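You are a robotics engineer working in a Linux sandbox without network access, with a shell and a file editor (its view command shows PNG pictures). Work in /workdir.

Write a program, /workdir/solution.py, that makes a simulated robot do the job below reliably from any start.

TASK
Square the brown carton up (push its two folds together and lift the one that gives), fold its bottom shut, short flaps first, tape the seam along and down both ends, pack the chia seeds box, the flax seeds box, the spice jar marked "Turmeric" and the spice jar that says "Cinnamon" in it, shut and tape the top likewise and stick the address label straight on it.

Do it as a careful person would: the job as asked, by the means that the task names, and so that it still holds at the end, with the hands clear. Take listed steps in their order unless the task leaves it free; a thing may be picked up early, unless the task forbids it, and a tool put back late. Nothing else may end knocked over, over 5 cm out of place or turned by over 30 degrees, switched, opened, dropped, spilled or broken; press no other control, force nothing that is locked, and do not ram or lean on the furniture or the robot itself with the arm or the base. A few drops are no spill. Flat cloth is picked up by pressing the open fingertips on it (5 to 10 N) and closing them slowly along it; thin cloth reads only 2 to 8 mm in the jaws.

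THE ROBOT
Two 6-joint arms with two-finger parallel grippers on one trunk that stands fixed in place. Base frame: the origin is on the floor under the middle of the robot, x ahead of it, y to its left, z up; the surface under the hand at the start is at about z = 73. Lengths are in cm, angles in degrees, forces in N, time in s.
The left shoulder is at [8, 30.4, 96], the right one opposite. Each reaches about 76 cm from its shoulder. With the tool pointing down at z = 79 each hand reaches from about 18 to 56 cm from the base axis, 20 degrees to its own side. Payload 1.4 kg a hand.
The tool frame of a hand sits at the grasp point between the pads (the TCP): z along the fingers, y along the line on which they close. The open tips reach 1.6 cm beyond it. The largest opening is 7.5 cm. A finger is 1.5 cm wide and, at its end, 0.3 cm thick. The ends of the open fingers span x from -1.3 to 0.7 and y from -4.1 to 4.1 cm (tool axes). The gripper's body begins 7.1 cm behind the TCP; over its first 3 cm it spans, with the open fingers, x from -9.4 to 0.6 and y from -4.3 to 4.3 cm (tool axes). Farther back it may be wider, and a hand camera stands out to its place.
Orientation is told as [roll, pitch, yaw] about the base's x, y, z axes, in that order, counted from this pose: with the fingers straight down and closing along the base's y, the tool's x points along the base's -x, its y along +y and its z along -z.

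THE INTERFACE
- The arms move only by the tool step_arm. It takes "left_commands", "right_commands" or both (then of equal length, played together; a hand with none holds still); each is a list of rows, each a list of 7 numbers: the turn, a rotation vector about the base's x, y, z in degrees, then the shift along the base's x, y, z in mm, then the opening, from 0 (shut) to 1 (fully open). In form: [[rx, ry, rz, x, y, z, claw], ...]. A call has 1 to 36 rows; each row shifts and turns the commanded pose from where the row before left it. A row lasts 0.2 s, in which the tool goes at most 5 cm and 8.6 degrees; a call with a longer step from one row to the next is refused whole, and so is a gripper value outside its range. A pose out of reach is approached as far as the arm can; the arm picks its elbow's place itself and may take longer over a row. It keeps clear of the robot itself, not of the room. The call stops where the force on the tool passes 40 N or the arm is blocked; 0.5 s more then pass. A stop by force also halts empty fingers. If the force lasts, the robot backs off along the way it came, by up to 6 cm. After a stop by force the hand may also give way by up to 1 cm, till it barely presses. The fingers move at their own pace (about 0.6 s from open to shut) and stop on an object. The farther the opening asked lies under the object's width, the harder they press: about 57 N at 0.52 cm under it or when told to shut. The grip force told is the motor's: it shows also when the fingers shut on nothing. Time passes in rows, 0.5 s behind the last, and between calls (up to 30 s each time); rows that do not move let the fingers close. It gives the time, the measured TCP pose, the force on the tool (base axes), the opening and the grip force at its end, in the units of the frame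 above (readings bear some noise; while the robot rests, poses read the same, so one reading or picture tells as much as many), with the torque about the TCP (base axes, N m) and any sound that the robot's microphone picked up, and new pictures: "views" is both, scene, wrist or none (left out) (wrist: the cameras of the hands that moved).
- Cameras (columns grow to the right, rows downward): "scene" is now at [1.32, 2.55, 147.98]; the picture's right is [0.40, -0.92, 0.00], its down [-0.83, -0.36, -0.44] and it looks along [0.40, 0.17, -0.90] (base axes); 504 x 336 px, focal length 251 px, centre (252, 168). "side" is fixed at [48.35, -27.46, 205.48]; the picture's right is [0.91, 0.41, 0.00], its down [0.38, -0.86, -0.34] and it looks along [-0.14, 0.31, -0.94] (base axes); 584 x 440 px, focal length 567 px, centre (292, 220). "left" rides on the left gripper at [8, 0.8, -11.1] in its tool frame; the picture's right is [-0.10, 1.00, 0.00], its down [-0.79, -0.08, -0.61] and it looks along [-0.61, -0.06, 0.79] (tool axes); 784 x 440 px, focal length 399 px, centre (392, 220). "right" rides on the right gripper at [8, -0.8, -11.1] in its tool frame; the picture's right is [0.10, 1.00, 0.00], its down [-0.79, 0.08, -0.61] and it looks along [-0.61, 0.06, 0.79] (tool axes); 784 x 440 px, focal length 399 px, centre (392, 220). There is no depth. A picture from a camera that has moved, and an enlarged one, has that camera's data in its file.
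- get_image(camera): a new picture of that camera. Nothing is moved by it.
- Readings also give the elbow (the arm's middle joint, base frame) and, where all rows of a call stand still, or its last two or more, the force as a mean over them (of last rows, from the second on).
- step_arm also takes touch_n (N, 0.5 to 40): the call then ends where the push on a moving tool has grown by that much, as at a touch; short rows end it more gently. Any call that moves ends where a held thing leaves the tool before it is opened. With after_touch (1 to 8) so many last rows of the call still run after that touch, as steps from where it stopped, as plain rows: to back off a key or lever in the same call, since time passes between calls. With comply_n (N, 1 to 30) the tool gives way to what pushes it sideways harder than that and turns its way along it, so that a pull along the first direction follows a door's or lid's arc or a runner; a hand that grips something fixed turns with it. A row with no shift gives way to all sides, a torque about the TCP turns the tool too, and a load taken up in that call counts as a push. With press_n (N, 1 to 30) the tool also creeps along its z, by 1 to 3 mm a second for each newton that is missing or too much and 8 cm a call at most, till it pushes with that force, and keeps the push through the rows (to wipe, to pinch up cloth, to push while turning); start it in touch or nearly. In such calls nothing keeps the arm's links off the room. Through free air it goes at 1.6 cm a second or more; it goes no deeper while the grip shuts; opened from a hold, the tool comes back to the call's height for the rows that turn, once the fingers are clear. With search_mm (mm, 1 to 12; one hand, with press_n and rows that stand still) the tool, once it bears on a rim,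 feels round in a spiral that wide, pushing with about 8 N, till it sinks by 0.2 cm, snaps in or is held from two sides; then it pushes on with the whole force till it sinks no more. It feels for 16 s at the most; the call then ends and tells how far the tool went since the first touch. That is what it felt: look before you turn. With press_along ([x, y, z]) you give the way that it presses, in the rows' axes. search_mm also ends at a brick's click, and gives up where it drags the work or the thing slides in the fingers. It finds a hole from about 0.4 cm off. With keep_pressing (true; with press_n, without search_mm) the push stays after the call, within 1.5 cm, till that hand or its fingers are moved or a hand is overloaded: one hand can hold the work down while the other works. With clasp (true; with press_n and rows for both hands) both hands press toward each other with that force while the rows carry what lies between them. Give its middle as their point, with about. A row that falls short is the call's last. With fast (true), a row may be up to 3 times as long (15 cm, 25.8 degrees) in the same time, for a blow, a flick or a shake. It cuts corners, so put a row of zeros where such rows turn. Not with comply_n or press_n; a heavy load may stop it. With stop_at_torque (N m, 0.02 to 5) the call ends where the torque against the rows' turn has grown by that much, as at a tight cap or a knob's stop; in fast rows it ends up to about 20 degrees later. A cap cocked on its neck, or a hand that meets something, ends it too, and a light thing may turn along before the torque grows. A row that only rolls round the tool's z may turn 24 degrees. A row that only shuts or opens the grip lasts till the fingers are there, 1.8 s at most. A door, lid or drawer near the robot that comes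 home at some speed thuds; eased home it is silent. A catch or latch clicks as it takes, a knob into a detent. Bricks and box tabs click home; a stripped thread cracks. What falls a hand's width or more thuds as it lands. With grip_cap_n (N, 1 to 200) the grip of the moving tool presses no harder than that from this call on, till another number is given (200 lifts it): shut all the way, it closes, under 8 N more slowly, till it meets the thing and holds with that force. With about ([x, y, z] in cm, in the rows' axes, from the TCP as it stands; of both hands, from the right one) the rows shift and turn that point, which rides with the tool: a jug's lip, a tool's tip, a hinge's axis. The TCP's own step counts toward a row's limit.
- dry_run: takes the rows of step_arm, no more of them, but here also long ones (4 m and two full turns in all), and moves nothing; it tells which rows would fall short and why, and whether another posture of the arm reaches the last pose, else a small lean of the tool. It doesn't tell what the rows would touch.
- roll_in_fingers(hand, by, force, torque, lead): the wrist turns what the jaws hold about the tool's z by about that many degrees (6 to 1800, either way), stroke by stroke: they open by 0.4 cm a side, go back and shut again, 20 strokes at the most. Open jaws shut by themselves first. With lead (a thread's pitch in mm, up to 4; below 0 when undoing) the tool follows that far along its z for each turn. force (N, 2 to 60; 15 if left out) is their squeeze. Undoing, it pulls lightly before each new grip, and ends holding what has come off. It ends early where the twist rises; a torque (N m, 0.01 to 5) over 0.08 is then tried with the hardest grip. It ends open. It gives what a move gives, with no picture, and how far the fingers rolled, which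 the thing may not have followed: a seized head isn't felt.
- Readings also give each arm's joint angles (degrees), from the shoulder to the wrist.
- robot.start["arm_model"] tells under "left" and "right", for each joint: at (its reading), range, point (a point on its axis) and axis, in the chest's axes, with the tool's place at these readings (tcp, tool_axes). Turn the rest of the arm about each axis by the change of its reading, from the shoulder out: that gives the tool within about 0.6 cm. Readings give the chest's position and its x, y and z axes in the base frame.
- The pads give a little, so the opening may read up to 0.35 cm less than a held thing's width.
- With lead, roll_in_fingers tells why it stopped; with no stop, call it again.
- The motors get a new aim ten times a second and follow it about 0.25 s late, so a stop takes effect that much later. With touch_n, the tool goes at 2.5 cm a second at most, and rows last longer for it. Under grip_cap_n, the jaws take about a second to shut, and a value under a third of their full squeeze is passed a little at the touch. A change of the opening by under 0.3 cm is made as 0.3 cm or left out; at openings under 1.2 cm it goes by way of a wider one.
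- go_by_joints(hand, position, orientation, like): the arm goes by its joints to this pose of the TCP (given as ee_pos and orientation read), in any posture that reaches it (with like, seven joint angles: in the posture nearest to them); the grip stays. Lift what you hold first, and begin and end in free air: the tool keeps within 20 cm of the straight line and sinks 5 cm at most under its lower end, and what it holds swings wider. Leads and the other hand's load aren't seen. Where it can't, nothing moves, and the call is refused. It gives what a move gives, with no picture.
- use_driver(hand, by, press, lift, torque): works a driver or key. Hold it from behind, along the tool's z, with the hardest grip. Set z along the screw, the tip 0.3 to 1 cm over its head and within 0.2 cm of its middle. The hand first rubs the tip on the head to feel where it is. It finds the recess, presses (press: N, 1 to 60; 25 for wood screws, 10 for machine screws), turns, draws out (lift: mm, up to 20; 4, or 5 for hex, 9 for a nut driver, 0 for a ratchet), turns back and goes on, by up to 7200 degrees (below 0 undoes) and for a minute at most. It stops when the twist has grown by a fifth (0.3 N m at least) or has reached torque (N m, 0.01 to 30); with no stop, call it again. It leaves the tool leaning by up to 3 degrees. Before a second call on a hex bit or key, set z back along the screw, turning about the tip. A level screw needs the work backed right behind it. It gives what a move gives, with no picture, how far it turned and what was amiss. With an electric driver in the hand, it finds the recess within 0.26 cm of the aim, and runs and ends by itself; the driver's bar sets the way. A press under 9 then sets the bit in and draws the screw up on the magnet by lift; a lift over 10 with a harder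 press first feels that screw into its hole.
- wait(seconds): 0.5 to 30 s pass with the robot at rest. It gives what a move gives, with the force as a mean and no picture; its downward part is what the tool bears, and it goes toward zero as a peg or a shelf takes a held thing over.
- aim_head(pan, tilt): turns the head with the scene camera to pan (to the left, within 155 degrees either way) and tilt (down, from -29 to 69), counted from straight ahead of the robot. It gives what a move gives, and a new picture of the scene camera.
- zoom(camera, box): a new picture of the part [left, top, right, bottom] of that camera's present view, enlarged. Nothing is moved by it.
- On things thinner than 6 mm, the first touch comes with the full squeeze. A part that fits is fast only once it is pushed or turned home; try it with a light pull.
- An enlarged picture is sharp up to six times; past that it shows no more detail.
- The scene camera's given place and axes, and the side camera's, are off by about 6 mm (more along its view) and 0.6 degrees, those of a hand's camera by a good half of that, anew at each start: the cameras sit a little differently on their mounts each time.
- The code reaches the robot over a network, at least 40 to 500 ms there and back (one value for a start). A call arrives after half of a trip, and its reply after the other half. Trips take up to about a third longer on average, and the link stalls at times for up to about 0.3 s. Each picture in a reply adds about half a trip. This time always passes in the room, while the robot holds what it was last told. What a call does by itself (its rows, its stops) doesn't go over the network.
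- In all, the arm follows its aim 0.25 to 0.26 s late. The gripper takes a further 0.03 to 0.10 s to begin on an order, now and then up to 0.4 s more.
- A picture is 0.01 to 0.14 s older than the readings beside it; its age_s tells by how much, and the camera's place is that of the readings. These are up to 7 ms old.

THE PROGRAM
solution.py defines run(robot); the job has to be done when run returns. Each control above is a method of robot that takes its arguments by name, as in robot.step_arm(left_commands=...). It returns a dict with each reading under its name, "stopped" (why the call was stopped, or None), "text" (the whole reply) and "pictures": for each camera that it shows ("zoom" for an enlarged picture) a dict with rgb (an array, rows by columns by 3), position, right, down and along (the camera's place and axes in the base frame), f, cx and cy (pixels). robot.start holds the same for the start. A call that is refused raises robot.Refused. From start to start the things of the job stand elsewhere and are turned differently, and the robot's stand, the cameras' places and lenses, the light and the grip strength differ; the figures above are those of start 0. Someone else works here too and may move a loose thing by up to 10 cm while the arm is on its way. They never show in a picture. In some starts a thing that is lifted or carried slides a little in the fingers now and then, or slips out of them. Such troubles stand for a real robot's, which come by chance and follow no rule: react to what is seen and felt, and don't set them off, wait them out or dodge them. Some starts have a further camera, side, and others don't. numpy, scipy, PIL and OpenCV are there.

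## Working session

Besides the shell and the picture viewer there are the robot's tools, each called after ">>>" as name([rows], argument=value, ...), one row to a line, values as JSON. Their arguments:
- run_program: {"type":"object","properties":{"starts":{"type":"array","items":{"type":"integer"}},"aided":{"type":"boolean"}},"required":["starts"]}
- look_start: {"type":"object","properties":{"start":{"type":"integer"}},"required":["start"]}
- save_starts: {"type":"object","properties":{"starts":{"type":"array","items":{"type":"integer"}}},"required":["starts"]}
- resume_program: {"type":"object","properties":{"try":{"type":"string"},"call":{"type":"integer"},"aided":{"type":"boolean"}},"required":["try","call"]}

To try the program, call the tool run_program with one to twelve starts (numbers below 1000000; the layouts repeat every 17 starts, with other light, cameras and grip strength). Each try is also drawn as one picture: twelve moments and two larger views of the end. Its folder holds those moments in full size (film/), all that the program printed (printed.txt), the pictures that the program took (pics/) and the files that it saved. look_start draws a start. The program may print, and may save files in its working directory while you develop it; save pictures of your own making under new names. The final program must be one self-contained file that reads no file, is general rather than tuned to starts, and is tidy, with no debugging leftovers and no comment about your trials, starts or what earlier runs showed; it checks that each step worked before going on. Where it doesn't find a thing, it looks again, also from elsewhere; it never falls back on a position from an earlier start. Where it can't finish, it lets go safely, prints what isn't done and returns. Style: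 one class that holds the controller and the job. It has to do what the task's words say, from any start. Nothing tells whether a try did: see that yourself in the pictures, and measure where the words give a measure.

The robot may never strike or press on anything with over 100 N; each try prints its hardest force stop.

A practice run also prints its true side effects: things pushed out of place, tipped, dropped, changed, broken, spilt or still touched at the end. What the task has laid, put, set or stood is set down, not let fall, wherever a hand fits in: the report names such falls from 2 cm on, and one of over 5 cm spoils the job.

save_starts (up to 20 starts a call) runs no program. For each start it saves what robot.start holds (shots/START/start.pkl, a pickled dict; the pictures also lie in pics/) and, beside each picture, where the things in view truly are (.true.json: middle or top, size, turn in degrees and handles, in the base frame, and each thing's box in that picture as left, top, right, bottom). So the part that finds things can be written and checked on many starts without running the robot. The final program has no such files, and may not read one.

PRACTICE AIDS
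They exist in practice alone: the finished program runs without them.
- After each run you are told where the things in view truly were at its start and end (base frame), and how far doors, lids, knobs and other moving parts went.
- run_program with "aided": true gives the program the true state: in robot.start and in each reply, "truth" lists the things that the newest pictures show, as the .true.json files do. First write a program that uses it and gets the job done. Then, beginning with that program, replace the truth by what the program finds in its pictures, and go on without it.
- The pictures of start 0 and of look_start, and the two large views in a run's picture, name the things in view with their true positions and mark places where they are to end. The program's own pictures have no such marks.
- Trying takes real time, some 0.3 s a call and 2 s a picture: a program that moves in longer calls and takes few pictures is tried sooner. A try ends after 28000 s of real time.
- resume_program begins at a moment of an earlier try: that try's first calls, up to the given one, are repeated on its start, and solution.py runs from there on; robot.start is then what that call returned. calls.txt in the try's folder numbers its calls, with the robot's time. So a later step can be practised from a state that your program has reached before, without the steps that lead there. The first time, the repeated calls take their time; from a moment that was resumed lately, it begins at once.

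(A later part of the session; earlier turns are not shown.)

View /workdir/view/a.png

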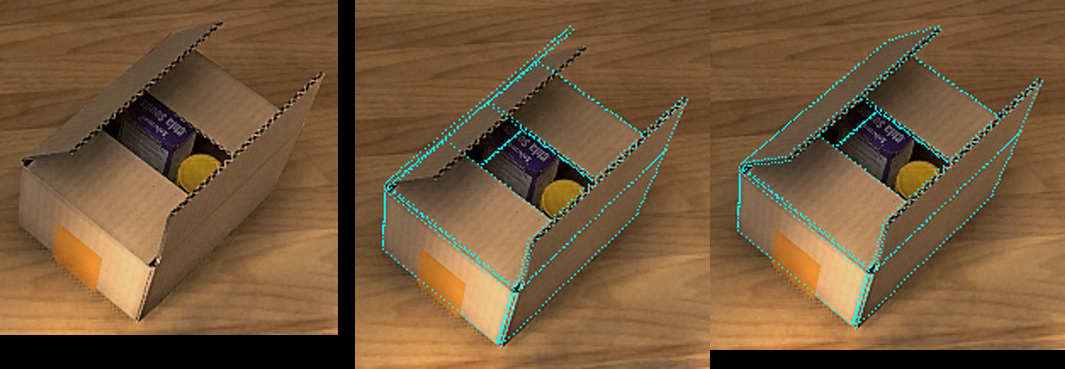

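```bash
cd /workdir && cat > /tmp/e.py <<'EOF'
from tools.ed import sub
sub('b_vision.py','''def scan(picture, model, values, offsets):''','''def scan(picture, model, values, offsets=np.zeros((1, 3)), blur=.35):''')
sub('b_vision.py','''edge_points(picture, model, values, .35)''','''edge_points(picture, model, values, blur)''')
sub('f_survey.py','''        values, quality = fit_best([picture], model, guesses, spread, keep=2)
        return''','''        values, _ = fit_best([picture], model, guesses, spread, keep=2)
        for flap in np.eye(8)[4:][spread[4:] > 1]:
            trials = values * (1 - flap) + np.outer(np.arange(-3, 3.1, 3 / (spread @ flap)), spread * flap)
            values = max(trials, key=lambda trial: scan(picture, model, trial, blur=.14)[0])
        values, quality = fit_model([picture], model, values, np.minimum(spread, 8) / 6, (.14, .08))
        return''')
EOF
PYTHONPATH=. python3 /tmp/e.py; cat > /tmp/v.py <<'EOF'
from tools.data import *
for run in sys.argv[1:]:
    for b,p,i in samples(run):
        if i['stage'] in (3,4,12,13) and i['kind']=='m' and b.carton['upper'].max()>20:
            c=b.carton; old=c['upper'].copy(); u=np.array([42*(old[0]>15), 92 if old[2]>15 else 64, 42*(old[2]>15), 92 if old[2]>15 else 64.])
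            c=dict(c,upper=u); t=time.time()
            q,r=b.fit_carton(b.for_carton(p),c,flaps=(12,8,12,8))
            print(run[4:],i['call'],'%.2f'%q,old,r['upper'].round(),'%.0fs'%(time.time()-t),re.sub(r'C=.*tilt \d+','',i['truth']))
EOF
(./py /tmp/v.py 070_start32 070_start33 070_start22 070_start19 > /tmp/o1 & ./py /tmp/v.py 070_start23 070_start24 070_start25 070_start27 > /tmp/o2; wait); cat /tmp/o1 /tmp/o2
```

```text
start32 145 1.28 [-0. 64. -5. 65.] [ 0. 64. -6. 64.] 5s    rightB=65
start32 158 1.20 [-0. 65. -5. 68.] [-0. 64. -3. 46.] 4s   
start32 177 1.25 [-1. 90. 41. 88.] [-2. 89. 42. 86.] 3s   
start32 191 0.81 [46. 90. 41. 88.] [  9. 104.  33.  89.] 5s   
start32 520 1.31 [ 2. 59. -2. 59.] [ 3. 58. -0. 58.] 3s    rightT=59
start32 532 1.21 [ 2. 60. -2. 60.] [ 0. 76.  0. 52.] 4s   
start32 552 1.25 [ 1. 87. 24. 90.] [ 0. 83. 41. 89.] 6s   
start33 158 1.28 [-1. 64. -1. 62.] [ 2. 63. -4. 64.] 3s    rightB=64 rightW=87
start33 171 1.23 [-1. 64. -1. 64.] [ 0. 64. -3. 55.] 3s    rightB=63
start33 190 1.26 [-2. 89. 41. 86.] [-0. 89. 42. 86.] 5s    rightB=88
start33 204 1.30 [39. 87. 34. 86.] [39. 83. 33. 86.] 5s    frontB=41 rightB=85
start33 544 1.27 [ 0. 59.  0. 58.] [ 0. 58.  0. 58.] 4s    rightT=59 rightW=90
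start33 557 1.14 [ 0. 60.  0. 60.] [ 0. 61.  0. 55.] 5s   
start33 576 1.21 [ 1. 86. 39. 88.] [ 0. 86. 39. 86.] 4s   
start33 591 1.30 [41. 86. 37. 88.] [42. 89. 38. 86.] 4s    backT=42
start22 163 1.31 [-2. 61. -2. 64.] [-0. 61. -3. 64.] 5s    rightB=61 rightW=87
start22 175 1.28 [-2. 61. -2. 66.] [-3. 61. -3. 52.] 4s    rightB=61
start22 194 1.31 [-3. 90. 41. 88.] [-3. 89. 42. 86.] 6s   
start22 208 1.35 [39. 88. 34. 88.] [39. 86. 33. 86.] 5s    frontB=42
start22 387 1.30 [ 0. 58. -1. 57.] [ 0. 58. -1. 58.] 4s    rightT=59 rightW=90
start22 399 1.26 [ 0. 60. -1. 58.] [ 0. 61. -1. 55.] 4s    rightT=59
start22 418 1.31 [ 0. 85. 40. 89.] [ 1. 83. 39. 86.] 3s   
start22 434 1.35 [39. 85. 39. 88.] [39. 83. 39. 86.] 3s    backT=41
start19 144 1.26 [-2. 64. -2. 62.] [-0. 64. -6. 61.] 4s    rightB=64 rightW=87
start19 156 1.21 [-2. 64. -2. 64.] [-0. 64. -4. 55.] 5s    rightB=63
start19 175 1.23 [-2. 89. 42. 87.] [-3. 89. 42. 86.] 5s    rightB=88
start19 189 1.29 [40. 88. 35. 88.] [42. 86. 27. 89.] 5s    frontB=42 rightB=86
start19 388 1.22 [-0. 59.  2. 58.] [ 0. 58.  1. 58.] 4s    rightT=59 rightW=90
start19 400 1.15 [-0. 60.  2. 59.] [ 0. 73.  0. 55.] 3s   
start19 485 1.26 [38. 84. 24. 86.] [39. 86. 24. 89.] 4s    backT=40
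start23 158 1.27 [-1. 64. -1. 62.] [-0. 64. -3. 64.] 5s    rightB=64
start23 171 1.23 [-1. 65. -1. 65.] [-0. 64. -3. 52.] 6s    rightB=64
start23 191 1.25 [-1. 90. 42. 88.] [-0. 89. 42. 86.] 6s   
start23 206 1.33 [41. 89. 36. 88.] [42. 86. 36. 89.] 5s    frontB=42
start23 386 1.27 [ 0. 59.  0. 59.] [-0. 58.  3. 58.] 4s    rightT=59 rightW=90
start23 399 1.16 [ 0. 60.  0. 61.] [ 3. 61. -0. 55.] 5s   
start23 419 1.20 [ 1. 87. 41. 90.] [ 3. 86. 41. 89.] 3s   
start23 435 1.31 [41. 87. 39. 90.] [ 40. 116.  39.  89.] 5s    backT=41
start24 149 1.25 [-1. 64. -0. 65.] [ 1. 64. -3. 67.] 5s    rightB=65
start24 161 1.22 [-1. 64. -0. 68.] [-1. 64. -0. 52.] 5s    rightB=64
start24 180 1.25 [-1. 90. 42. 89.] [-3. 89. 42. 86.] 4s    rightB=88
start24 194 1.32 [40. 89. 36. 89.] [39. 86. 36. 86.] 5s    frontB=42 rightB=86
start24 374 1.23 [-0. 59.  1. 59.] [ 0. 61.  0. 58.] 4s    rightT=59 rightW=90
start24 387 1.17 [-0. 60.  1. 61.] [ 0. 76.  0. 55.] 4s   
start24 408 1.24 [ 1. 87. 41. 90.] [ 0. 83. 39. 86.] 3s   
start24 424 1.32 [40. 86. 39. 90.] [39. 83. 39. 83.] 4s    backT=42
start25 145 1.33 [-0. 63. -2. 63.] [ 0. 64. -3. 64.] 4s    rightB=63
start25 157 1.25 [-0. 62. -2. 64.] [-0. 61. -3. 61.] 3s    leftB=62 rightB=63 rightW=87
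start25 177 1.30 [-1. 88. 42. 87.] [-3. 89. 42. 86.] 5s    leftB=82 rightB=88 rightW=87
start25 192 1.35 [39. 87. 35. 87.] [39. 86. 33. 89.] 5s    frontB=42 leftB=86 rightB=85 rightW=89
start25 362 1.25 [ 3. 59. -2. 55.] [ 3. 58. -1. 55.] 5s    rightB=90 rightT=59
start25 374 1.24 [ 3. 59. -2. 55.] [ 0. 76. -0. 58.] 3s    rightT=59
start25 393 1.25 [ 2. 85. 39. 88.] [ 0. 83. 41. 89.] 4s    rightT=85
start25 407 1.34 [39. 85. 39. 88.] [ 39. 110.  39.  86.] 3s    backT=41 rightT=86
start27 143 1.30 [-1. 64. -1. 61.] [ 1. 64. -3. 61.] 5s    rightB=65
start27 156 1.25 [-1. 64. -1. 65.] [-1. 64. -1. 52.] 5s    rightB=65
start27 175 1.28 [-2. 89. 42. 87.] [-2. 89. 42. 86.] 4s    rightB=88
start27 189 1.32 [40. 88. 34. 87.] [39. 83. 33. 86.] 5s    frontB=42 rightB=85
start27 391 1.29 [ 0. 58. -1. 59.] [ 0. 58. -0. 58.] 4s    rightT=59 rightW=90
start27 403 1.23 [ 0. 59. -1. 62.] [ 0. 58. -0. 55.] 3s   
start27 422 1.24 [ 1. 86. 40. 89.] [ 0. 86. 41. 89.] 2s   
start27 437 1.33 [40. 86. 39. 89.] [39. 86. 39. 86.] 2s    backT=41/workdir/S.py:49: RuntimeWarning: invalid value encountered in cast
  im*=min(1.6,235/np.percentile(im,99.5)); p=dict(T[0],rgb=im.clip(0,255).astype(np.uint8),cx=cx,cy=cy)
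```

```bash
cd /workdir && cat > /tmp/v.py <<'EOF'
from tools.data import *
ims=[]
for run,calls in (('070_start19',(189,485)),('070_start32',(208,552,320)),('070_start27',(189,))):
    for b,p,i in samples(run):
        if i['call'] in calls:
            c=b.carton; p=b.for_carton(p)
            def model(v): return outline(carton_solids(dict(moved(c,(*v[:2],0),v[2]),skew=c['skew']+v[3],upper=np.array([c['upper'][0],88,v[4],88]))))
            v,q=fit_model([p],model,[0,0,0,0,c['upper'][2]],(.2,.2,1,1,.01),(.18,.08))
            for blur in (.14,.08): print(run,i['call'],blur,[int(1000*scan(p,model,np.r_[v[:4],a],blur=blur)[0]) for a in range(15,52,3)])
            uv=project(p,np.concatenate([corners(x) for x in carton_solids(c)])); lo=np.maximum(uv.min(0)-10,0).astype(int); hi=(uv.max(0)+10).astype(int)
            ims.append(label(p['rgb'][lo[1]:hi[1],lo[0]:hi[0]].copy(),c['upper'][2]))
print(list(range(15,52,3)))
sheet(ims,3,1.5)
EOF
./py /tmp/v.py 2>&1 | grep -v Warn
```

```text
  im*=min(1.6,235/np.percentile(im,99.5)); p=dict(T[0],rgb=im.clip(0,255).astype(np.uint8),cx=cx,cy=cy)
070_start19 189 0.14 [312, 314, 328, 349, 385, 382, 387, 377, 372, 371, 373, 368, 368]
070_start19 189 0.08 [305, 307, 320, 341, 377, 371, 376, 367, 364, 364, 364, 360, 360]
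070_start19 485 0.14 [351, 355, 382, 421, 410, 403, 397, 390, 388, 393, 392, 384, 376]
070_start19 485 0.08 [339, 342, 368, 405, 393, 384, 380, 376, 374, 379, 378, 370, 362]
070_start32 208 0.14 [303, 305, 313, 335, 375, 368, 379, 390, 383, 368, 363, 365, 365]
070_start32 208 0.08 [292, 294, 301, 322, 363, 356, 365, 373, 367, 356, 352, 353, 352]
070_start32 320 0.14 [303, 305, 306, 307, 308, 310, 313, 325, 349, 357, 339, 323, 312]
070_start32 320 0.08 [290, 292, 293, 294, 295, 296, 299, 309, 332, 342, 324, 308, 297]
070_start32 552 0.14 [268, 274, 287, 305, 322, 301, 301, 312, 335, 347, 327, 311, 309]
070_start32 552 0.08 [253, 258, 270, 287, 304, 285, 285, 294, 313, 324, 308, 293, 291]
070_start27 189 0.14 [315, 319, 331, 351, 388, 398, 410, 387, 373, 371, 369, 370, 370]
070_start27 189 0.08 [280, 283, 292, 309, 347, 347, 356, 342, 333, 332, 329, 330, 328]
[15, 18, 21, 24, 27, 30, 33, 36, 39, 42, 45, 48, 51]
```

View /workdir/view/a.png

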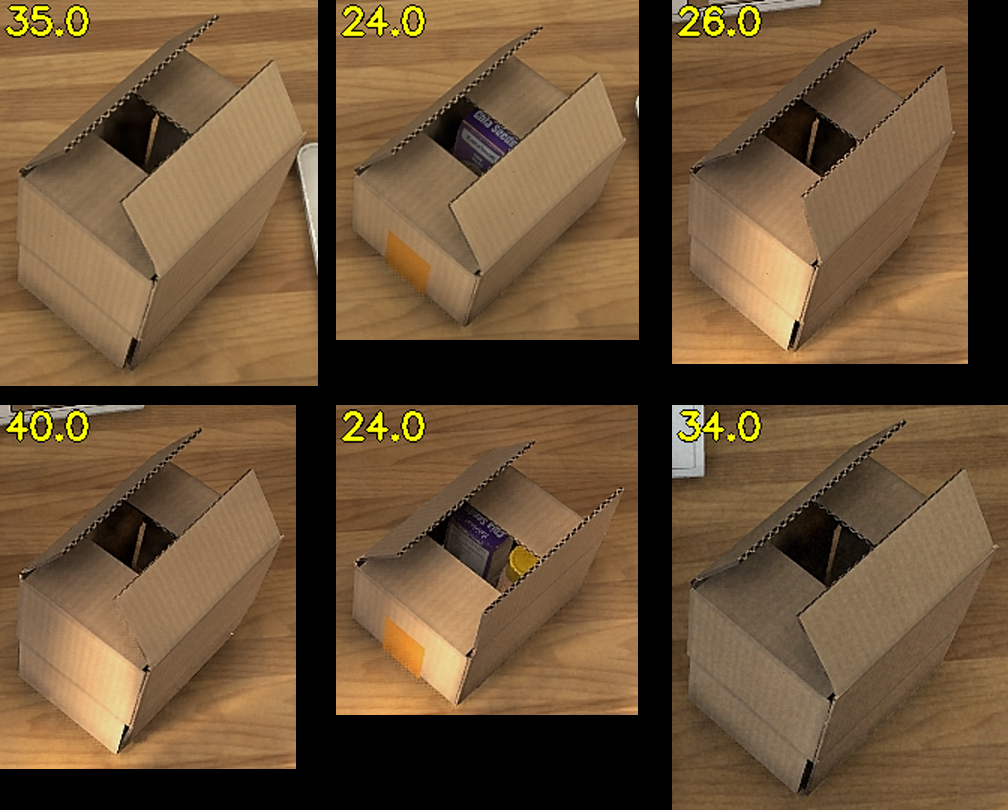

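```bash
cd /workdir && cat > /tmp/v.py <<'EOF'
from tools.data import *
import warnings; warnings.simplefilter('ignore')
def flutes(picture, carton, wall, angles):
    half=(WIDTH if wall%2 else LENGTH)/2-.5
    line=np.outer(np.arange(-half,half,.2),X)+(0,-BOARD/2,FLAP)
    light=tones(sample(picture['rgb'],project(picture,apply(flap_frame(carton,wall,angles),line))))[...,0]
    return np.minimum(abs(np.diff(light)),.3).mean(1)
for run in sys.argv[1:]:
    for b,p,i in samples(run):
        if i['stage'] in (3,4,5,12,13,14,11) and i['kind']=='m' and i['q']>.2:
            c=b.carton; out=[]
            for w in range(4):
                A=np.arange(-20,110,1.); s=flutes(p,c,w,A); k=s.argmax(); near=abs(A-c['upper'][w])<25; j=np.where(near,s,0).argmax()
                out.append('%3d>%3d %.2f (%s)'%(c['upper'][w],A[j],s[j],'' if j==k else '%d %.2f'%(A[k],s[k])))
            print(run[9:],i['call'],' | '.join(out),re.sub(r'C=.*tilt \d+|rightW=\d+','',i['truth']).strip())
EOF
./py /tmp/v.py 070_start32 070_start19 070_start27 070_start33
```

```text
32 145   0>  0 0.26 () |  64> 63 0.23 () |  -5> -8 0.26 () |  65> 75 0.21 () rightB=65
32 158   0>  0 0.27 () |  65> 66 0.27 () |  -5> -4 0.25 () |  68> 47 0.18 () 
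32 177  -1> -2 0.26 () |  90> 91 0.21 () |  41> 42 0.25 () |  88> 84 0.18 () 
32 208  25> 26 0.26 () |  86> 85 0.16 () |  26> 38 0.28 () |  88> 67 0.13 (41 0.14) frontB=26
32 320  26> 34 0.26 () |  85> 84 0.13 () |  40> 42 0.20 () |  84> 85 0.14 () frontB=43
32 365  89> 69 0.02 (-15 0.04) |  84> 63 0.03 (36 0.08) |  88> 67 0.02 (-7 0.07) |  85> 67 0.03 (-13 0.04) frontB=90 frontT=6 rightB=90
32 507   2>  3 0.27 () |  -2> -1 0.27 () |  -2> -2 0.26 () |   1>  2 0.28 () 
32 520   2>  2 0.27 () |  59> 60 0.22 () |  -2> -2 0.26 () |  59> 57 0.17 () rightT=59
32 532   2>  0 0.26 () |  60> 58 0.26 () |  -2>  0 0.25 () |  60> 62 0.14 () 
32 552   1>  0 0.27 () |  87> 91 0.20 () |  24> 42 0.27 () |  90> 88 0.18 () 
19 144  -2> -2 0.28 () |  64> 64 0.23 () |  -2> -4 0.24 () |  62> 63 0.16 () rightB=64
19 156  -2> -2 0.28 () |  64> 64 0.27 () |  -2> -5 0.26 () |  64> 58 0.12 () rightB=63
19 175  -2> -1 0.28 () |  89> 91 0.23 () |  42> 42 0.26 () |  87> 83 0.13 (34 0.14) rightB=88
19 189  40> 41 0.19 () |  88> 86 0.16 () |  35> 35 0.27 () |  88> 85 0.11 () frontB=42 rightB=86
19 248  88> 65 0.01 (21 0.04) |  88> 66 0.02 (13 0.06) |  88> 71 0.01 (14 0.05) |  88> 67 0.02 (23 0.03) frontB=90 leftB=90 rightB=90
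19 375   0>  1 0.26 () |  -2>  0 0.27 () |   1>  1 0.26 () |  -1> -1 0.27 () 
19 388   0>  0 0.26 () |  59> 59 0.22 () |   2>  1 0.26 () |  58> 60 0.22 () rightT=59
19 400   0>  1 0.26 () |  60> 60 0.28 () |   2>  1 0.25 () |  59> 60 0.12 () 
19 485  38> 40 0.19 () |  84> 87 0.14 () |  24> 32 0.28 () |  86> 85 0.11 (39 0.13) backT=40
27 143  -1> -1 0.27 () |  64> 65 0.23 () |  -1> -2 0.27 () |  61> 65 0.23 () rightB=65
27 156  -1> -1 0.26 () |  64> 64 0.26 () |  -1>  0 0.26 () |  65> 58 0.16 () rightB=65
27 175  -2> -1 0.27 () |  89> 90 0.24 () |  42> 42 0.27 () |  87> 67 0.17 () rightB=88
27 189  40> 42 0.23 () |  88> 83 0.17 () |  34> 34 0.28 () |  87> 84 0.15 () frontB=42 rightB=85
27 253  89> 74 0.04 (20 0.04) |  88> 64 0.04 (20 0.07) |  88> 65 0.04 (-2 0.06) |  87> 90 0.04 (-15 0.05) frontB=90 rightB=90
27 378   1>  1 0.26 () |  -3> -2 0.29 () |  -1> -1 0.27 () |   0> -1 0.27 () rightB=90
27 391   0>  0 0.26 () |  58> 58 0.25 () |  -1> -1 0.26 () |  59> 59 0.22 () rightT=59
27 403   0>  1 0.27 () |  59> 60 0.28 () |  -1> -1 0.27 () |  62> 61 0.19 () 
27 422   1>  2 0.28 () |  86> 87 0.24 () |  40> 39 0.28 () |  89> 86 0.19 () 
27 437  40> 40 0.22 () |  86>109 0.15 () |  39> 40 0.26 () |  89> 79 0.11 () backT=41
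27 485  89> 67 0.04 (21 0.05) |  86> 74 0.04 (33 0.08) |  88> 76 0.04 (-3 0.05) |  89> 65 0.04 (-20 0.06) backB=90 backT=90 rightT=90
33 158  -1> -1 0.26 () |  64> 64 0.25 () |  -1> -2 0.28 () |  62> 65 0.22 () rightB=64
33 171  -1>  0 0.27 () |  64> 62 0.28 () |  -1> -1 0.28 () |  64> 59 0.16 () rightB=63
33 190  -2> -2 0.27 () |  89> 89 0.25 () |  41> 41 0.26 () |  86> 81 0.18 () rightB=88
33 204  39> 41 0.23 () |  87> 85 0.17 () |  34> 35 0.26 () |  86> 84 0.13 (34 0.14) frontB=41 rightB=85
33 422  89>109 0.01 (-1 0.05) |  88>108 0.03 (38 0.07) |  88> 67 0.02 (-10 0.05) |  89> 66 0.02 (-19 0.04) backB=90 frontB=90 leftB=90 rightB=90
33 532   1>  1 0.27 () |  -1> -2 0.27 () |   0>  0 0.27 () |  -2> -1 0.27 () 
33 544   0>  1 0.28 () |  59> 59 0.24 () |   0>  0 0.27 () |  58> 58 0.23 () rightT=59
33 557   0>  1 0.26 () |  60> 60 0.28 () |   0>  1 0.27 () |  60> 62 0.18 () 
33 576   1>  1 0.27 () |  86> 86 0.23 () |  39> 40 0.27 () |  88> 85 0.17 () 
33 591  41> 42 0.25 () |  86> 86 0.15 () |  37> 39 0.28 () |  88> 81 0.13 () backT=42
33 637  88> 64 0.01 (-15 0.05) |  86>100 0.03 (33 0.06) |  87> 65 0.02 (-14 0.05) |  88>108 0.03 (-20 0.08) backT=90 rightB=90 rightT=90
```

```bash
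cd /workdir && cat > /tmp/e.py <<'EOF'
from tools.ed import sub
sub('b_vision.py','''def scan(picture, model, values, offsets=np.zeros((1, 3)), blur=.35):''','''def scan(picture, model, values, offsets):''')
sub('b_vision.py','''edge_points(picture, model, values, blur)
    return score(project(picture, points_at(values).astype''','''edge_points(picture, model, values, .35)
    return score(project(picture, points_at(values).astype''')
sub('b_vision.py','''def shrunk(picture, factor):''','''def flute_angle(picture, carton, wall):
    """The angle of an upper long flap at which the flutes of its cut edge show; None if they show at none."""
    angles, line = np.arange(-25., 71), np.outer(np.arange(-8.5, 8.5, .2), X) + (0, -BOARD / 2, FLAP)
    pixels = project(picture, apply(flap_frame(carton, wall, angles), line))
    changes, free = abs(np.diff(tones(sample(picture['rgb'], pixels))[..., 0])), sample(uncovered(picture), pixels)[:, 1:]
    clearness = (np.minimum(changes, .3) * free).sum(1) / (free.sum(1) + 4)
    return angles[clearness.argmax()] if clearness.max() > .135 else None


def shrunk(picture, factor):''')
sub('f_survey.py','''        for flap in np.eye(8)[4:][spread[4:] > 1]:
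            trials = values * (1 - flap) + np.outer(np.arange(-3, 3.1, 3 / (spread @ flap)), spread * flap)
            values = max(trials, key=lambda trial: scan(picture, model, trial, blur=.14)[0])
        values, quality = fit_model([picture], model, values, np.minimum(spread, 8) / 6, (.14, .08))
''','''        for wall in () if lying(carton) else (NEAR, FAR):
            angle = flute_angle(picture, changed(values), wall)
            if angle is not None:
                values[4 + wall], spread[4 + wall] = angle - carton['upper'][wall], .01
        values, quality = fit_model([picture], model, values, spread / 8, (.08,))
''')
sub('i_fold.py','''        self.place_carton(*self.free_place(*TAPING_PLACE))
        for _ in range(5):
            upper = self.carton['upper']
            if upper[[NEAR, FAR]].min() > 25 and upper[[RIGHT, LEFT]].min() > 70:
                return
            if upper[FAR] <= 25 or upper[[RIGHT, LEFT]].min() <= 70:
                way_out = self.hold_short_flaps()
                self.fold_long_flap(FAR)
                self.move('right', *way_out)
                self.check_carton(flaps=(3, 8, 12, 8))
            else:
                self.fold_long_flap(NEAR)
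                self.check_carton(flaps=(12, 3, 5, 3))
''','''        for _ in range(7):
            self.place_carton(*self.free_place(*TAPING_PLACE))
            near, right, far, left = self.carton['upper']
            if min(near, far) > 28 and near + far > 68:
                return
            if min(right, left) < 72 and max(near, far) < 20:
                way_out = self.hold_short_flaps()
                self.fold_long_flap(FAR)
                self.move('right', *way_out)
            else:
                self.fold_long_flap(NEAR if near < far else FAR)
            self.check_carton(flaps=(5, 6, 5, 6))
''')
sub('j_tape.py','''        self.carton, = self.with_flaps([90], NEAR, FAR)
        return way[-1]''','''        picture = self.look(corners(slab(carton_top(self.carton), (LENGTH, WIDTH), FLAP)))
        if any(flute_angle(picture, self.carton, wall) is not None for wall in (NEAR, FAR)):
            raise Trouble('the long flaps did not shut')
        self.carton, = self.with_flaps([90], NEAR, FAR)
        return way[-1]''')
sub('j_tape.py','''    def taped_share(self):
        """How much of the seam, and of the end wall's upper part that the head sees, shows the colour of tape."""
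        top = carton_top(self.carton)
''','''    def is_taped(self):
        """Whether the flaps lie shut and the seam and the end wall that the head sees show the colour of tape."""
        if self.carton['upper'][[NEAR, FAR]].min() < 78:
            return False
        top = carton_top(self.carton)
''')
sub('j_tape.py','''        return [np.mean(part([-.8, .8]) < np.median(part([-5, 5])) - .3) for part in (strip, tail)]''','''        return all(np.mean(part([-.8, .8]) < np.median(part([-5, 5])) - .3) > .7 for part in (strip, tail))''')
s=open('src/j_tape.py').read(); i=s.index('    def tape_shut(self):')
s=s[:i]+'''    def tape_shut(self):
        """Tapes the seam, lays the gun down and looks whether the tape holds the flaps."""
        if not self.is_taped():
            self.shut_long_flaps()
            self.fetch_gun()
            self.tape_seam()
            self.lay_gun(self.things['tape gun'])
            self.check_carton(*self.with_flaps([42], NEAR, FAR), skew=0, flaps=(6, 0, 6, 0))
            if not self.is_taped():
                raise Trouble('the tape does not hold the seam')
        self.carton['upper'] = np.full(4, 90.)
'''
open('src/j_tape.py','w').write(s)
sub('dev/mockmore.py','Mock.taped_share = lambda s: [1, 1]','''Mock.is_taped = lambda s: s.carton['upper'][[NEAR, FAR]].min() > 78
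flute_angle = lambda *a: None
import S; S.flute_angle = flute_angle''')
EOF
PYTHONPATH=. python3 /tmp/e.py; grep -n "flap_frame\|with_flaps(\[42\]" src/i_fold.py | head; cat > dev/t1.py <<'EOF'
class D(Dev):
    P = []
    def shot(b, tag):
        full(b, tag); F = b.hand_pose('left'); A = b.aim['left'][0]
        print('   lag', F[:3,3]-A[:3,3], between(A, F), 'w', b.width('left'), 'q', b.hand_angles('left').round())
        b.P.append(b.call('get_image', camera='left')['pictures']['left']); b.P.append(b.photo(carton_top(b.carton)[None, :3, 3], 3))
    def move(b, hand, *w, **o):
        r = super().move(hand, *w, **o)
        if b.watch: b.shot('m%d' % len(w))
        return r
def run(robot):
    b = D(robot); b.watch = False
    for h in SIDE: b.stay(h)
    b.opening = {h: b.width(h) for h in SIDE}
    b.carton = dict(frame=standing(47.3, -18, -49.1, 84.3), skew=88, upper=np.array([-1, 90, 41, 88.]), lower=np.zeros(4))
    b.watch = True
    try:
        b.fold_long_flap(NEAR); b.watch = False; b.check_carton(flaps=(5, 6, 5, 6)); full(b, 'after')
    finally: keep('P', b.P)
EOF
./build dev/t1.py runs/070_start32/st_0145_03foldshorbottflap.pkl; python3 tools/mock3.py dev/allm.py 2 2>&1 | tail -5; sed -n 177,192p runs/070_start32/calls.txt | tr '\n' ';'
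```

```text
19:            flaps = flap_frame(self.carton, wall, angles)
55:        crease = flap_frame(self.carton, wall, 0)
85:        self.carton, = self.with_flaps([42], wall)
The carton is packed, taped and labelled.
2 mock ok t=1162 cpu=20
177 535.7 s get_image;178 537.2 s step_arm;179 544.9 s step_arm;180 545.2 s zoom;181 547.5 s step_arm;182 550.9 s step_arm;183 555.6 s step_arm;184 562.4 s wait;185 564.6 s step_arm;186 565.5 s step_arm;187 567.1 s step_arm;188 568.7 s step_arm;189 576.4 s step_arm;190 576.6 s zoom;191 578.4 s get_image;192 578.8 s zoom;
```

>>> resume_program(try="070_start32", call=177, aided=true)

```text
start 32: the program ran to its end; ended at 593 s after 45 calls; force stops 0; side effects: none; picture: runs/077_start32/film.png
truly, at the start (base frame, cm): brown carton middle [51.7, -17.8, 73.2], turned -101.0 degrees; chia seeds box middle [50.8, 9.1, 77.2], turned 46.0 degrees; brown carton inside top [47.6, -17.0, 79.8], turned -101.0 degrees; flax seeds box middle [58.8, 16.2, 77.2], turned 37.0 degrees; spice jar middle [56.6, 2.9, 77.0], turned 52.0 degrees; spice jar middle [64.4, 9.9, 77.0], turned 34.0 degrees; address label middle [47.9, 20.1, 81.0], turned 42.0 degrees; brown carton left bottom flap middle [44.6, -13.9, 73.8], turned to 0.0 degrees (shut 90.0, open 0.0); brown carton front bottom flap middle [43.8, -16.3, 73.2], turned to 0.0 degrees (shut 90.0, open 0.0); brown carton back bottom flap middle [41.3, -29.0, 74.0], turned to 0.0 degrees (shut 90.0, open 0.0); brown carton right bottom flap middle [41.2, -31.5, 73.4], turned to -0.0 degrees (shut 90.0, open 0.0); brown carton left wall middle [52.2, -15.4, 73.8], turned to 2.0 degrees (shut 90.0, open 0.0); brown carton back wall middle [49.2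, -30.6, 74.0], turned to 178.0 degrees (shut 90.0, open 0.0); lid middle [56.6, 2.9, 79.9], turned 52.0 degrees; brown carton left top flap middle [59.8, -16.8, 73.8], turned to 0.0 degrees (shut 90.0, open 0.0); label feeder middle [45.4, 23.0, 77.2], turned 42.0 degrees
truly, at the end (base frame, cm): brown carton middle [41.2, -22.3, 84.4], turned -50.0 degrees; chia seeds box middle [50.8, 9.1, 77.2], turned 46.0 degrees; brown carton inside top [46.3, -18.0, 88.6], turned -50.0 degrees; flax seeds box middle [58.8, 16.3, 77.2], turned 37.0 degrees; spice jar middle [56.5, 3.1, 77.0], turned 51.0 degrees; spice jar middle [64.4, 9.9, 77.0], turned 34.0 degrees; address label middle [47.9, 20.1, 81.0], turned 42.0 degrees; brown carton front bottom flap middle [42.9, -20.8, 91.7], turned to 42.4 degrees (shut 90.0, open 0.0); parcel fittings tray middle [53.3, -56.9, 73.4], turned -88.0 degrees; red tape gun middle [53.2, -56.4, 76.4], turned 2.0 degrees
truly, parts that move: brown carton left bottom flap turns from 90 (shut) to 0 (open) degrees: 0 at the start, 0 to 112.6 on the way, 86.8 at the end; brown carton front bottom flap turns from 90 (shut) to 0 (open) degrees: 0 at the start, -1.5 to 75 on the way, 42.4 at the end; brown carton back bottom flap turns from 90 (shut) to 0 (open) degrees: 0 at the start, -13.7 to 74.8 on the way, 35.8 at the end; brown carton right bottom flap turns from 90 (shut) to 0 (open) degrees: -0 at the start, -0 to 109.4 on the way, 86.2 at the end; brown carton left wall turns from 90 (shut) to 0 (open) degrees: 2 at the start, 2 to 135 on the way, 88.8 at the end; brown carton back wall turns from 90 (shut) to 0 (open) degrees: 178 at the start, 45 to 178 on the way, 91.2 at the end; brown carton left top flap turns from 90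 (shut) to 0 (open) degrees: 0 at the start, 0 to 2.9 on the way, 1.3 at the end; brown carton front top flap turns from 90 (shut) to 0 (open) degrees: 0 at the start, -0.1 to 3.5 on the way, 0 at the end
m1 C=[41.1, -22.3, 84.4] yaw -48.0 frontB=-0.8
   lag [ 0.02  0.   -0.01] [ 0.05  0.09 -0.1 ] w 3.19 q [-61.  12.  88.  81.  91.  -2.]
m34 C=[41.1, -22.3, 84.4] yaw -48.0 backB=41.2 backW=92.3 frontB=-0.8 frontT=0.5 leftB=83.0 leftT=1.3 leftW=87.7 rightB=88.0 rightW=87.7
   lag [-0.04  0.23 -0.08] [ 0.43  0.11 -0.11] w 3.19 q [ 61.  17. 125. -36. 102.   3.]
   confirm carton 0.41 587
m1 C=[41.1, -22.3, 84.4] yaw -48.0 backB=41.2 backW=92.3 frontB=-0.8 frontT=0.5 leftB=83.0 leftT=1.3 leftW=87.7 rightB=88.0 rightW=87.7
   lag [-0.11  0.02  0.18] [-0.39 -0.03 -0.05] w 3.19 q [ 60.  27. 114. -36. 101.   3.]
m1 C=[41.0, -22.4, 84.4] yaw -49.0 backB=40.9 backW=92.3 frontB=-0.8 frontT=0.5 leftB=82.9 leftT=1.3 leftW=87.7 rightB=87.9 rightW=87.7
   lag [-0.07 -0.02  0.2 ] [-0.26 -0.15 -0.08] w 0.29 q [ 60.  27. 113. -36. 101.   3.]
m6 C=[41.1, -22.5, 84.4] yaw -49.0 backB=35.8 backW=91.4 frontB=74.8 frontT=0.4 leftB=88.9 leftT=1.3 leftW=88.6 rightB=88.2 rightW=88.6
   lag [-0.23 -0.05 -0.22] [0.79 0.16 0.01] w 0.29 q [ 42.  45. 118. -68.  69.  74.]
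m2 C=[41.2, -22.3, 84.4] yaw -50.0 backB=35.8 backT=1.2 backW=91.2 frontB=45.7 frontT=0.0 leftB=87.1 leftT=1.3 leftW=88.8 rightB=86.2
   lag [-0.02  0.04  0.06] [-0.33  0.12 -0.52] w 0.29 q [ 47.  33. 118. -50.  76.  45.]
m1 C=[41.2, -22.3, 84.4] yaw -50.0 backB=35.8 backW=91.2 frontB=45.7 frontT=0.0 leftB=87.1 leftT=1.3 leftW=88.8 rightB=86.2 rightW=88.8
   lag [-0.03  0.03  0.05] [-0.33  0.12 -0.52] w 0.29 q [ 47.  33. 118. -50.  76.  45.]
m1 C=[41.2, -22.3, 84.4] yaw -50.0 backB=35.8 backW=91.2 frontB=42.4 frontT=0.0 leftB=86.8 leftT=1.3 leftW=88.8 rightB=86.2 rightW=88.8
   lag [0.03 0.03 0.05] [-0.29  0.02 -0.22] w 2.0 q [ 47.  33. 118. -50.  77.  45.]
m1 C=[41.2, -22.3, 84.4] yaw -50.0 backB=35.8 backT=1.2 backW=91.2 frontB=42.4 frontT=0.0 leftB=86.8 leftT=1.3 leftW=88.8 rightB=86.2
   lag [-0.03  0.04 -0.25] [0.31 0.61 0.12] w 2.0 q [ 45.  24. 130. -53.  75.  44.]
  m q=1.29 at [ 47.3 -18.   84.3] yaw -50.2 skew 89 up [43. 87. 36. 89.] [189]  C=[41.2, -22.3, 84.4] yaw -50.0 tilt 90 frontB=42
after C=[41.2, -22.3, 84.4] yaw -50.0 frontB=42.4
```

```bash
cd /workdir; sed -n '/05tape/,$p' runs/070_start31/log.txt | cut -c1-190 | head -24; grep -B3 "05tape" runs/070_start31/log.txt | cut -c1-190; sed -n 272,286p runs/070_start31/calls.txt | tr '\n' ';'; cat > dev/t1.py <<'EOF'
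class D(Dev):
    P = []
    watch = False
    def follow(b, ways, **o):
        if not b.watch or len(ways) < 2 or len(ways['left']) < 8: return super().follow(ways, **o)
        n = len(ways['left'])
        for a in range(0, n, 3):
            r = super().follow({h: w[a:a+3] for h, w in ways.items()}, **dict(o, hold=0))
            b.P.append(b.photo(np.array([[48, -16, 82.]]), 3)); b.tell('k%d' % a)
            print('     ', *[(b.fingertip(h) - apply(b.aim[h][0], TIP * Z)) for h in SIDE], 'aim', apply(b.aim['left'][0], TIP * Z))
        return r
def run(robot):
    b = D(robot); b.watch = False
    try:
        b.watch = True; b.lay_over()
    finally: keep('P', b.P)
EOF
./build dev/t1.py runs/070_start31/st_0271_*
```

```text
[271] 05tapebott t=767 real=924 cpu=79
   confirm carton 0.28 667
  m q=0.24 at [ 45.3 -14.2  79.8] yaw -97.5 skew 90 up [-0.  0. -0.  0.] [282]  C=[60.3, -17.8, 86.5] yaw -95.0 tilt 180 rightW=90
[282] 06tipover t=802 real=961 cpu=82
   confirm carton 0.24 578
[290] in ['set_upright', 'stand_up', 'take_flap']
   TROUBLE did not get hold of the flap
  m q=0.35 at [ 45.3 -13.9  79.8] yaw -97.0 skew 89 up [-0. -0. -0.  0.] [302]  C=[60.3, -17.8, 86.5] yaw -95.0 tilt 180
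   confirm carton 0.35 662
[310] in ['set_upright', 'stand_up', 'take_flap']
   TROUBLE did not get hold of the flap
  m q=0.35 at [ 45.3 -13.9  79.8] yaw -97.1 skew 89 up [-0. -0. -0.  0.] [322]  C=[60.3, -17.8, 86.5] yaw -95.0 tilt 180
   confirm carton 0.32 628
[330] in ['set_upright', 'stand_up', 'take_flap']
   TROUBLE did not get hold of the flap
  m q=0.34 at [ 45.3 -13.9  79.8] yaw -97.1 skew 89 up [-0.  0. -0.  0.] [342]  C=[60.3, -17.8, 86.5] yaw -95.0 tilt 180
   confirm carton 0.34 680
[350] in ['set_upright', 'stand_up', 'take_flap']
   TROUBLE did not get hold of the flap
  m q=0.34 at [ 45.3 -13.9  79.8] yaw -97.1 skew 89 up [-0. -0. -0.  0.] [362]  C=[60.3, -17.8, 86.5] yaw -95.0 tilt 180
   confirm carton 0.31 638
[370] in ['set_upright', 'stand_up', 'take_flap']
   TROUBLE did not get hold of the flap
Gave up: did not get hold of the flap. Not done: stand the carton upright, pack the chia seeds box, pack the flax seeds box, pack the turmeric jar, pack the cinnamon jar, fold the short top 
  m q=0.28 at [ 46.6 -18.7  84.3] yaw -46.2 skew 89 up [89. 89. 89. 89.] [270]  C=[40.8, -23.6, 84.4] yaw -46.0 tilt 90 rightB=90 rightW=90
   tape [-1.36 -0.57 -1.15 -0.52]
   taped [1. 1.]
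[271] 05tapebott t=767 real=924 cpu=79
272 775.6 s step_arm;273 777.4 s step_arm;274 782.4 s step_arm;275 782.5 s zoom;276 785.4 s step_arm;277 787.0 s step_arm;278 793.3 s step_arm;279 799.5 s step_arm;280 802.3 s step_arm;281 802.4 s zoom;282 804.0 s get_image;283 805.8 s step_arm;284 813.7 s step_arm;285 813.8 s zoom;286 816.2 s step_arm;
```

>>> resume_program(try="070_start31", call=271, aided=true)

```text
start 31: the program ran to its end; ended at 807 s after 24 calls; force stops 0; side effects: none; picture: runs/078_start31/film.png
truly, at the start (base frame, cm): brown carton middle [39.9, -26.1, 73.2], turned -88.0 degrees; chia seeds box middle [42.0, 12.3, 77.2], turned -93.0 degrees; brown carton inside top [35.7, -26.2, 79.9], turned -88.0 degrees; flax seeds box middle [40.7, 1.6, 77.2], turned -102.0 degrees; spice jar middle [33.5, 13.1, 77.0], turned -87.0 degrees; spice jar middle [32.2, 2.7, 77.0], turned -105.0 degrees; address label middle [51.4, 5.8, 81.0], turned -97.0 degrees; brown carton left bottom flap middle [32.1, -23.8, 73.8], turned to 0.0 degrees (shut 90.0, open 0.0); lid middle [32.2, 2.7, 79.9], turned -105.0 degrees; brown carton front bottom flap middle [31.8, -26.3, 73.2], turned to -0.0 degrees (shut 90.0, open 0.0); brown carton left wall middle [39.8, -23.6, 73.8], turned to 2.0 degrees (shut 90.0, open 0.0); lid middle [33.5, 13.1, 79.9], turned -87.0 degrees; brown carton left top flap middle [47.6, -23.3, 73.8], turned to 0.0 degrees (shut 90.0, open 0.0); brown carton back bottom flap middle [32.2, -39.3, 74.0], turned to 0.0 degrees (shut 90.0, open 0.0); brown carton front top flap middle [48.1, -25.8, 73.2], turned to -0.0 degrees (shut 90.0, open 0.0); brown carton back wall middle [40.3, -39.1, 74.0], turned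 to 178.0 degrees (shut 90.0, open 0.0)
truly, at the end (base frame, cm): brown carton middle [48.4, -17.8, 86.5], turned -91.0 degrees; chia seeds box middle [42.0, 12.3, 77.2], turned -93.0 degrees; brown carton inside top [52.6, -17.9, 79.9], turned -91.0 degrees; flax seeds box middle [40.7, 1.6, 77.2], turned -102.0 degrees; spice jar middle [33.5, 13.1, 77.0], turned -87.0 degrees; spice jar middle [32.2, 2.7, 77.0], turned -105.0 degrees; address label middle [51.4, 5.8, 81.0], turned -97.0 degrees; brown carton left wall middle [48.6, -8.7, 79.8], turned to 89.6 degrees (shut 90.0, open 0.0); brown carton right wall middle [48.2, -27.0, 79.8], turned to 89.6 degrees (shut 90.0, open 0.0); brown carton left bottom flap middle [52.9, -12.1, 79.9], turned to 89.9 degrees (shut 90.0, open 0.0); brown carton left top flap middle [40.9, -8.6, 79.8], turned to 1.3 degrees (shut 90.0, open 0.0); brown carton right top flap middle [40.4, -26.9, 79.9], turned to -0.0 degrees (shut 90.0, open 0.0); label feeder middle [55.1, 5.4, 77.2], turned -97.0 degrees; brown carton front bottom flap middle [53.2, -17.9, 83.2], turned to 90.3 degrees (shut 90.0, open 0.0); brown carton front top flap middle [40.2, -17.6, 86.5], turned to 0.7 degrees (shut 90.0, open 0.0); parcel parts tray middle [45.3, 6.6, 73.4], turned -97.0 degrees
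truly, parts that move: brown carton left bottom flap turns from 90 (shut) to 0 (open) degrees: 0 at the start, 0 to 108.8 on the way, 89.9 at the end; brown carton front bottom flap turns from 90 (shut) to 0 (open) degrees: -0 at the start, -0.5 to 90.4 on the way, 90.3 at the end; brown carton left wall turns from 90 (shut) to 0 (open) degrees: 2 at the start, 2 to 135 on the way, 89.6 at the end; brown carton left top flap turns from 90 (shut) to 0 (open) degrees: 0 at the start, 0 to 2.1 on the way, 1.3 at the end; brown carton back bottom flap turns from 90 (shut) to 0 (open) degrees: 0 at the start, -13.8 to 90.4 on the way, 90.3 at the end; brown carton front top flap turns from 90 (shut) to 0 (open) degrees: -0 at the start, -0 to 3.6 on the way, 0.7 at the end; brown carton back wall turns from 90 (shut) to 0 (open) degrees: 178 at the start, 45 to 178 on the way, 90.4 at the end; brown carton back top flap turns from 90 (shut) to 0 (open) degrees: 0 at the start, 0 to 1.9 on the way, 0.9 at the end
   confirm carton 0.29 667
[280] k0 C=[39.1, -17.7, 84.5] yaw -89.0 tilt 90 backB=90 frontB=90 leftB=90 rightB=90 rightW=90
      [-0.18  0.03  0.09] [0.09 0.06 0.18] aim [43.06 -7.9  84.8 ]
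[283] k3 C=[46.0, -17.7, 88.8] yaw -92.0 tilt 114 backB=90 frontB=90 leftB=90 rightB=90 rightW=90
      [ 0.01 -0.16  0.3 ] [-0.25  0.06  0.2 ] aim [50.1  -7.9  87.66]
[286] k6 C=[52.4, -17.9, 91.4] yaw -89.0 tilt 148 backB=90 frontB=90 leftB=90 rightW=90
      [-0.02 -0.06  0.07] [-0.5   0.2  -0.54] aim [55.41 -7.9  89.69]
[289] k9 C=[41.1, -17.7, 89.1] yaw -91.0 tilt 167 backB=90 frontB=90 leftB=90 rightW=90
      [0.04 0.08 0.05] [-0.57  0.11  0.02] aim [43.31 -7.9  87.31]
[292] k12 C=[48.4, -17.8, 86.5] yaw -91.0 tilt 180 backB=90 frontB=90 leftB=90 rightW=90
      [ 0.24 -0.16  0.9 ] [-0.43  0.05  0.35] aim [50.   -7.9  83.05]
  m q=1.38 at [ 49.2 -17.5  79.8] yaw -91.1 skew 90 up [ 0.  0. -0.  0.] [295]  C=[48.4, -17.8, 86.5] yaw -91.0 tilt 180 frontB=90 leftB=90 rightW=90
```

```bash
cd /workdir; grep -h TROUBLE runs/068*/log.txt runs/068*/printed.txt runs/070*/log.txt 2>/dev/null | sort | uniq -c | sort -rn; cat > /tmp/m.py <<'EOF'
import sys; sys.argv=['x']; __name__='m'
exec(open('/workdir/tools/mock3.py').read())
for x,y,yaw in [(60,-18,-95),(57,-24,-80),(56,-10,-100),(42,-18,-90),(50,-27,-90),(50,-9,-90),(50,-18,-60),(50,-18,-120),(44,-24,-70),(50,-18,-30),(50,-18,-150),(50,-18,0)]:
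    b=Mock(3); b.solids['unknown']=[]
    b.carton=dict(frame=standing(x,y,yaw,79.85)@turn(X,90),skew=90,upper=np.zeros(4),lower=np.full(4,90.))
    try: b.stand_up(*b.free_place(*PACKING_PLACE)); r='ok'
    except Trouble as e: r=str(e)
    print(x,y,yaw,r)
EOF
python3 /tmp/m.py 2>&1 | cut -c1-150 | grep -v why
```

```text
     19    TROUBLE did not get hold of the flap
     13    TROUBLE found no way to move the carton
     11    TROUBLE an arm was stopped: out of reach
      8    TROUBLE did not find the turmeric jar
      5    TROUBLE found no way to push the fold
      4    TROUBLE the tape does not hold the seam
      4    TROUBLE something is in the way of the left hand
      2    TROUBLE the carton is no longer where it was
      2    TROUBLE found no way to hold the short flaps
      1    TROUBLE the roller got stuck
      1    TROUBLE the flax seeds box is no longer where it was
      1    TROUBLE an arm was stopped: stopped in row 9 (right hand): the held thing left the tool; the commanded pose is now the measured one
      1    TROUBLE an arm was stopped: stopped in row 6 (left hand): the held thing left the tool; the commanded pose is now the measured one
      1    TROUBLE an arm was stopped: stopped in row 6 (left hand): the held thing left the tool; the commanded pose 
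      1    TROUBLE an arm was stopped: stopped in row 18 (left hand): the force on the tool passed its limit at 44 N (the readings are from after the stop); the commanded pose is now the measured one
      1    TROUBLE an arm was stopped: stopped in row 18 (left hand): the force on the tool passed its limit at 44 N (
60 -18 -95 ok
57 -24 -80 ok
56 -10 -100 ok
42 -18 -90 ok
50 -27 -90 ok
50 -9 -90 ok
50 -18 -60 ok
50 -18 -120 ok
44 -24 -70 ok
50 -18 -30 found no way to stand the carton up
50 -18 -150 found no way to stand the carton up
50 -18 0 found no way to stand the carton up
```

```bash
cd /workdir && head -14 runs/070_start26/log.txt | cut -c1-230; cat > /tmp/m.py <<'EOF'
import sys; sys.argv=['x']; __name__='m'
exec(open('/workdir/tools/mock3.py').read())
import io
for sk in (18,):
  for x in (44,47,50,53,56):
    out=[]
    for y in (-24,-20,-16,-12):
      for yaw in (-100,-90,-80):
        b=Mock(9); b.solids['unknown']=[]; b.travel=lambda *a,**k:None; b.follow=lambda *a,**k:None; b.why=lambda *a,**k:None
        b.carton=lying_carton(x,y,yaw,sk); R=[]
        def best(what,rating,*a,**k): R.append(rating.max()); return int(rating.argmax())
        b.best=best; b.overbend(); out.append('%4.1f/%4.1f'%tuple(R))
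    print(x,*out)
EOF
python3 /tmp/m.py 2>&1 | cut -c1-170
```

```text
   cal 0.06 [-0.38 -0.36  0.27 -0.13 -0.21  0.12] []
   cal 0.06 [-0.23 -0.54  0.17 -0.36 -0.39  0.24] [-0.   -0.02 -0.01  0.03]
[66] 00looktablover t=168 real=247 cpu=40
   confirm carton 0.36 748
   confirm carton 0.47 271
   pinned -0.05 0.17
  m q=0.36 at [ 50.6 -13.2  79.8] yaw -87.4 skew 18 up [-0.  0.  0. -0.] [100]  C=[50.2, -14.2, 73.2] yaw -88.0 tilt 0
  why right #3 -0.23: margin -1@18 q=[ -1.  53.  44.  83. 101.  86.] jump 12 room 5.2@13 (solid 8.8 ball 51/63 at [ 56. -17.  99.] box [80. 20. 88.] [12.8 28.5 15. ]) z=[ 0.01 -0.2  -0.98] x=[-0.05  0.98 -0.2 ]
  why right #4 -0.25: margin -1@18 q=[  2.  53.  45.  83. 109.  89.] jump 12 room 3.2@13 (solid 6.9 ball 51/63 at [ 55. -14.  99.] box [80. 20. 88.] [12.8 28.5 15. ]) z=[ 0.02 -0.33 -0.94] x=[-0.04  0.94 -0.33]
[100] in ['square_up', 'overbend', 'choose', 'best', 'best']
   TROUBLE found no way to push the fold
  m q=0.36 at [ 50.6 -13.2  79.8] yaw -87.4 skew 18 up [-0.  0.  0. -0.] [112]  C=[50.2, -14.2, 73.2] yaw -88.0 tilt 0
  why right #3 -0.22: margin -1@18 q=[ -1.  53.  44.  83. 101.  86.] jump 12 room 5.2@13 (solid 8.8 ball 51/63 at [ 56. -17.  99.] box [80. 20. 88.] [12.8 28.5 15. ]) z=[ 0.01 -0.2  -0.98] x=[-0.04  0.98 -0.2 ]
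  why right #4 -0.24: margin -1@18 q=[  2.  53.  45.  83. 109.  89.] jump 12 room 3.2@13 (solid 6.9 ball 51/63 at [ 55. -14.  99.] box [80. 20. 88.] [12.8 28.5 15. ]) z=[ 0.02 -0.33 -0.94] x=[-0.04  0.94 -0.33]
44  1.0/-0.6  1.0/-0.5 -1.1/-0.7  1.0/ 0.9  1.0/ 1.0  1.0/ 1.0  1.0/ 1.0  1.0/ 1.0  1.0/ 1.0  1.0/ 1.0  1.0/ 1.0  1.0/ 1.0
47  1.0/-0.7  1.0/-0.6 -1.8/-0.8  1.0/ 0.9  1.0/ 1.0  1.0/ 1.0  1.0/ 1.0  1.0/ 1.0  1.0/ 1.0  1.0/ 1.0  1.0/ 1.0  1.0/ 1.0
50  1.0/-0.8  1.0/-0.5 -2.7/-0.9  1.0/ 0.8  1.0/ 1.0  1.0/ 1.0  1.0/ 1.0  1.0/ 1.0  1.0/ 1.0  1.0/ 1.0  1.0/ 1.0  1.0/ 1.0
53  1.0/-0.8  0.3/-0.5 -3.7/ 0.0  1.0/ 0.8  1.0/ 0.9  0.0/ 0.6  1.0/ 1.0  1.0/ 0.8  1.0/ 0.3  1.0/ 1.0  1.0/ 0.8  1.0/-0.4
56  1.0/ 0.1 -1.0/-1.1 -4.8/-2.8  1.0/ 0.8  1.0/-1.3 -1.2/-2.0  1.0/ 1.0  1.0/-1.3  1.0/-2.0  1.0/ 1.0  1.0/-1.3  1.0/-2.6
```

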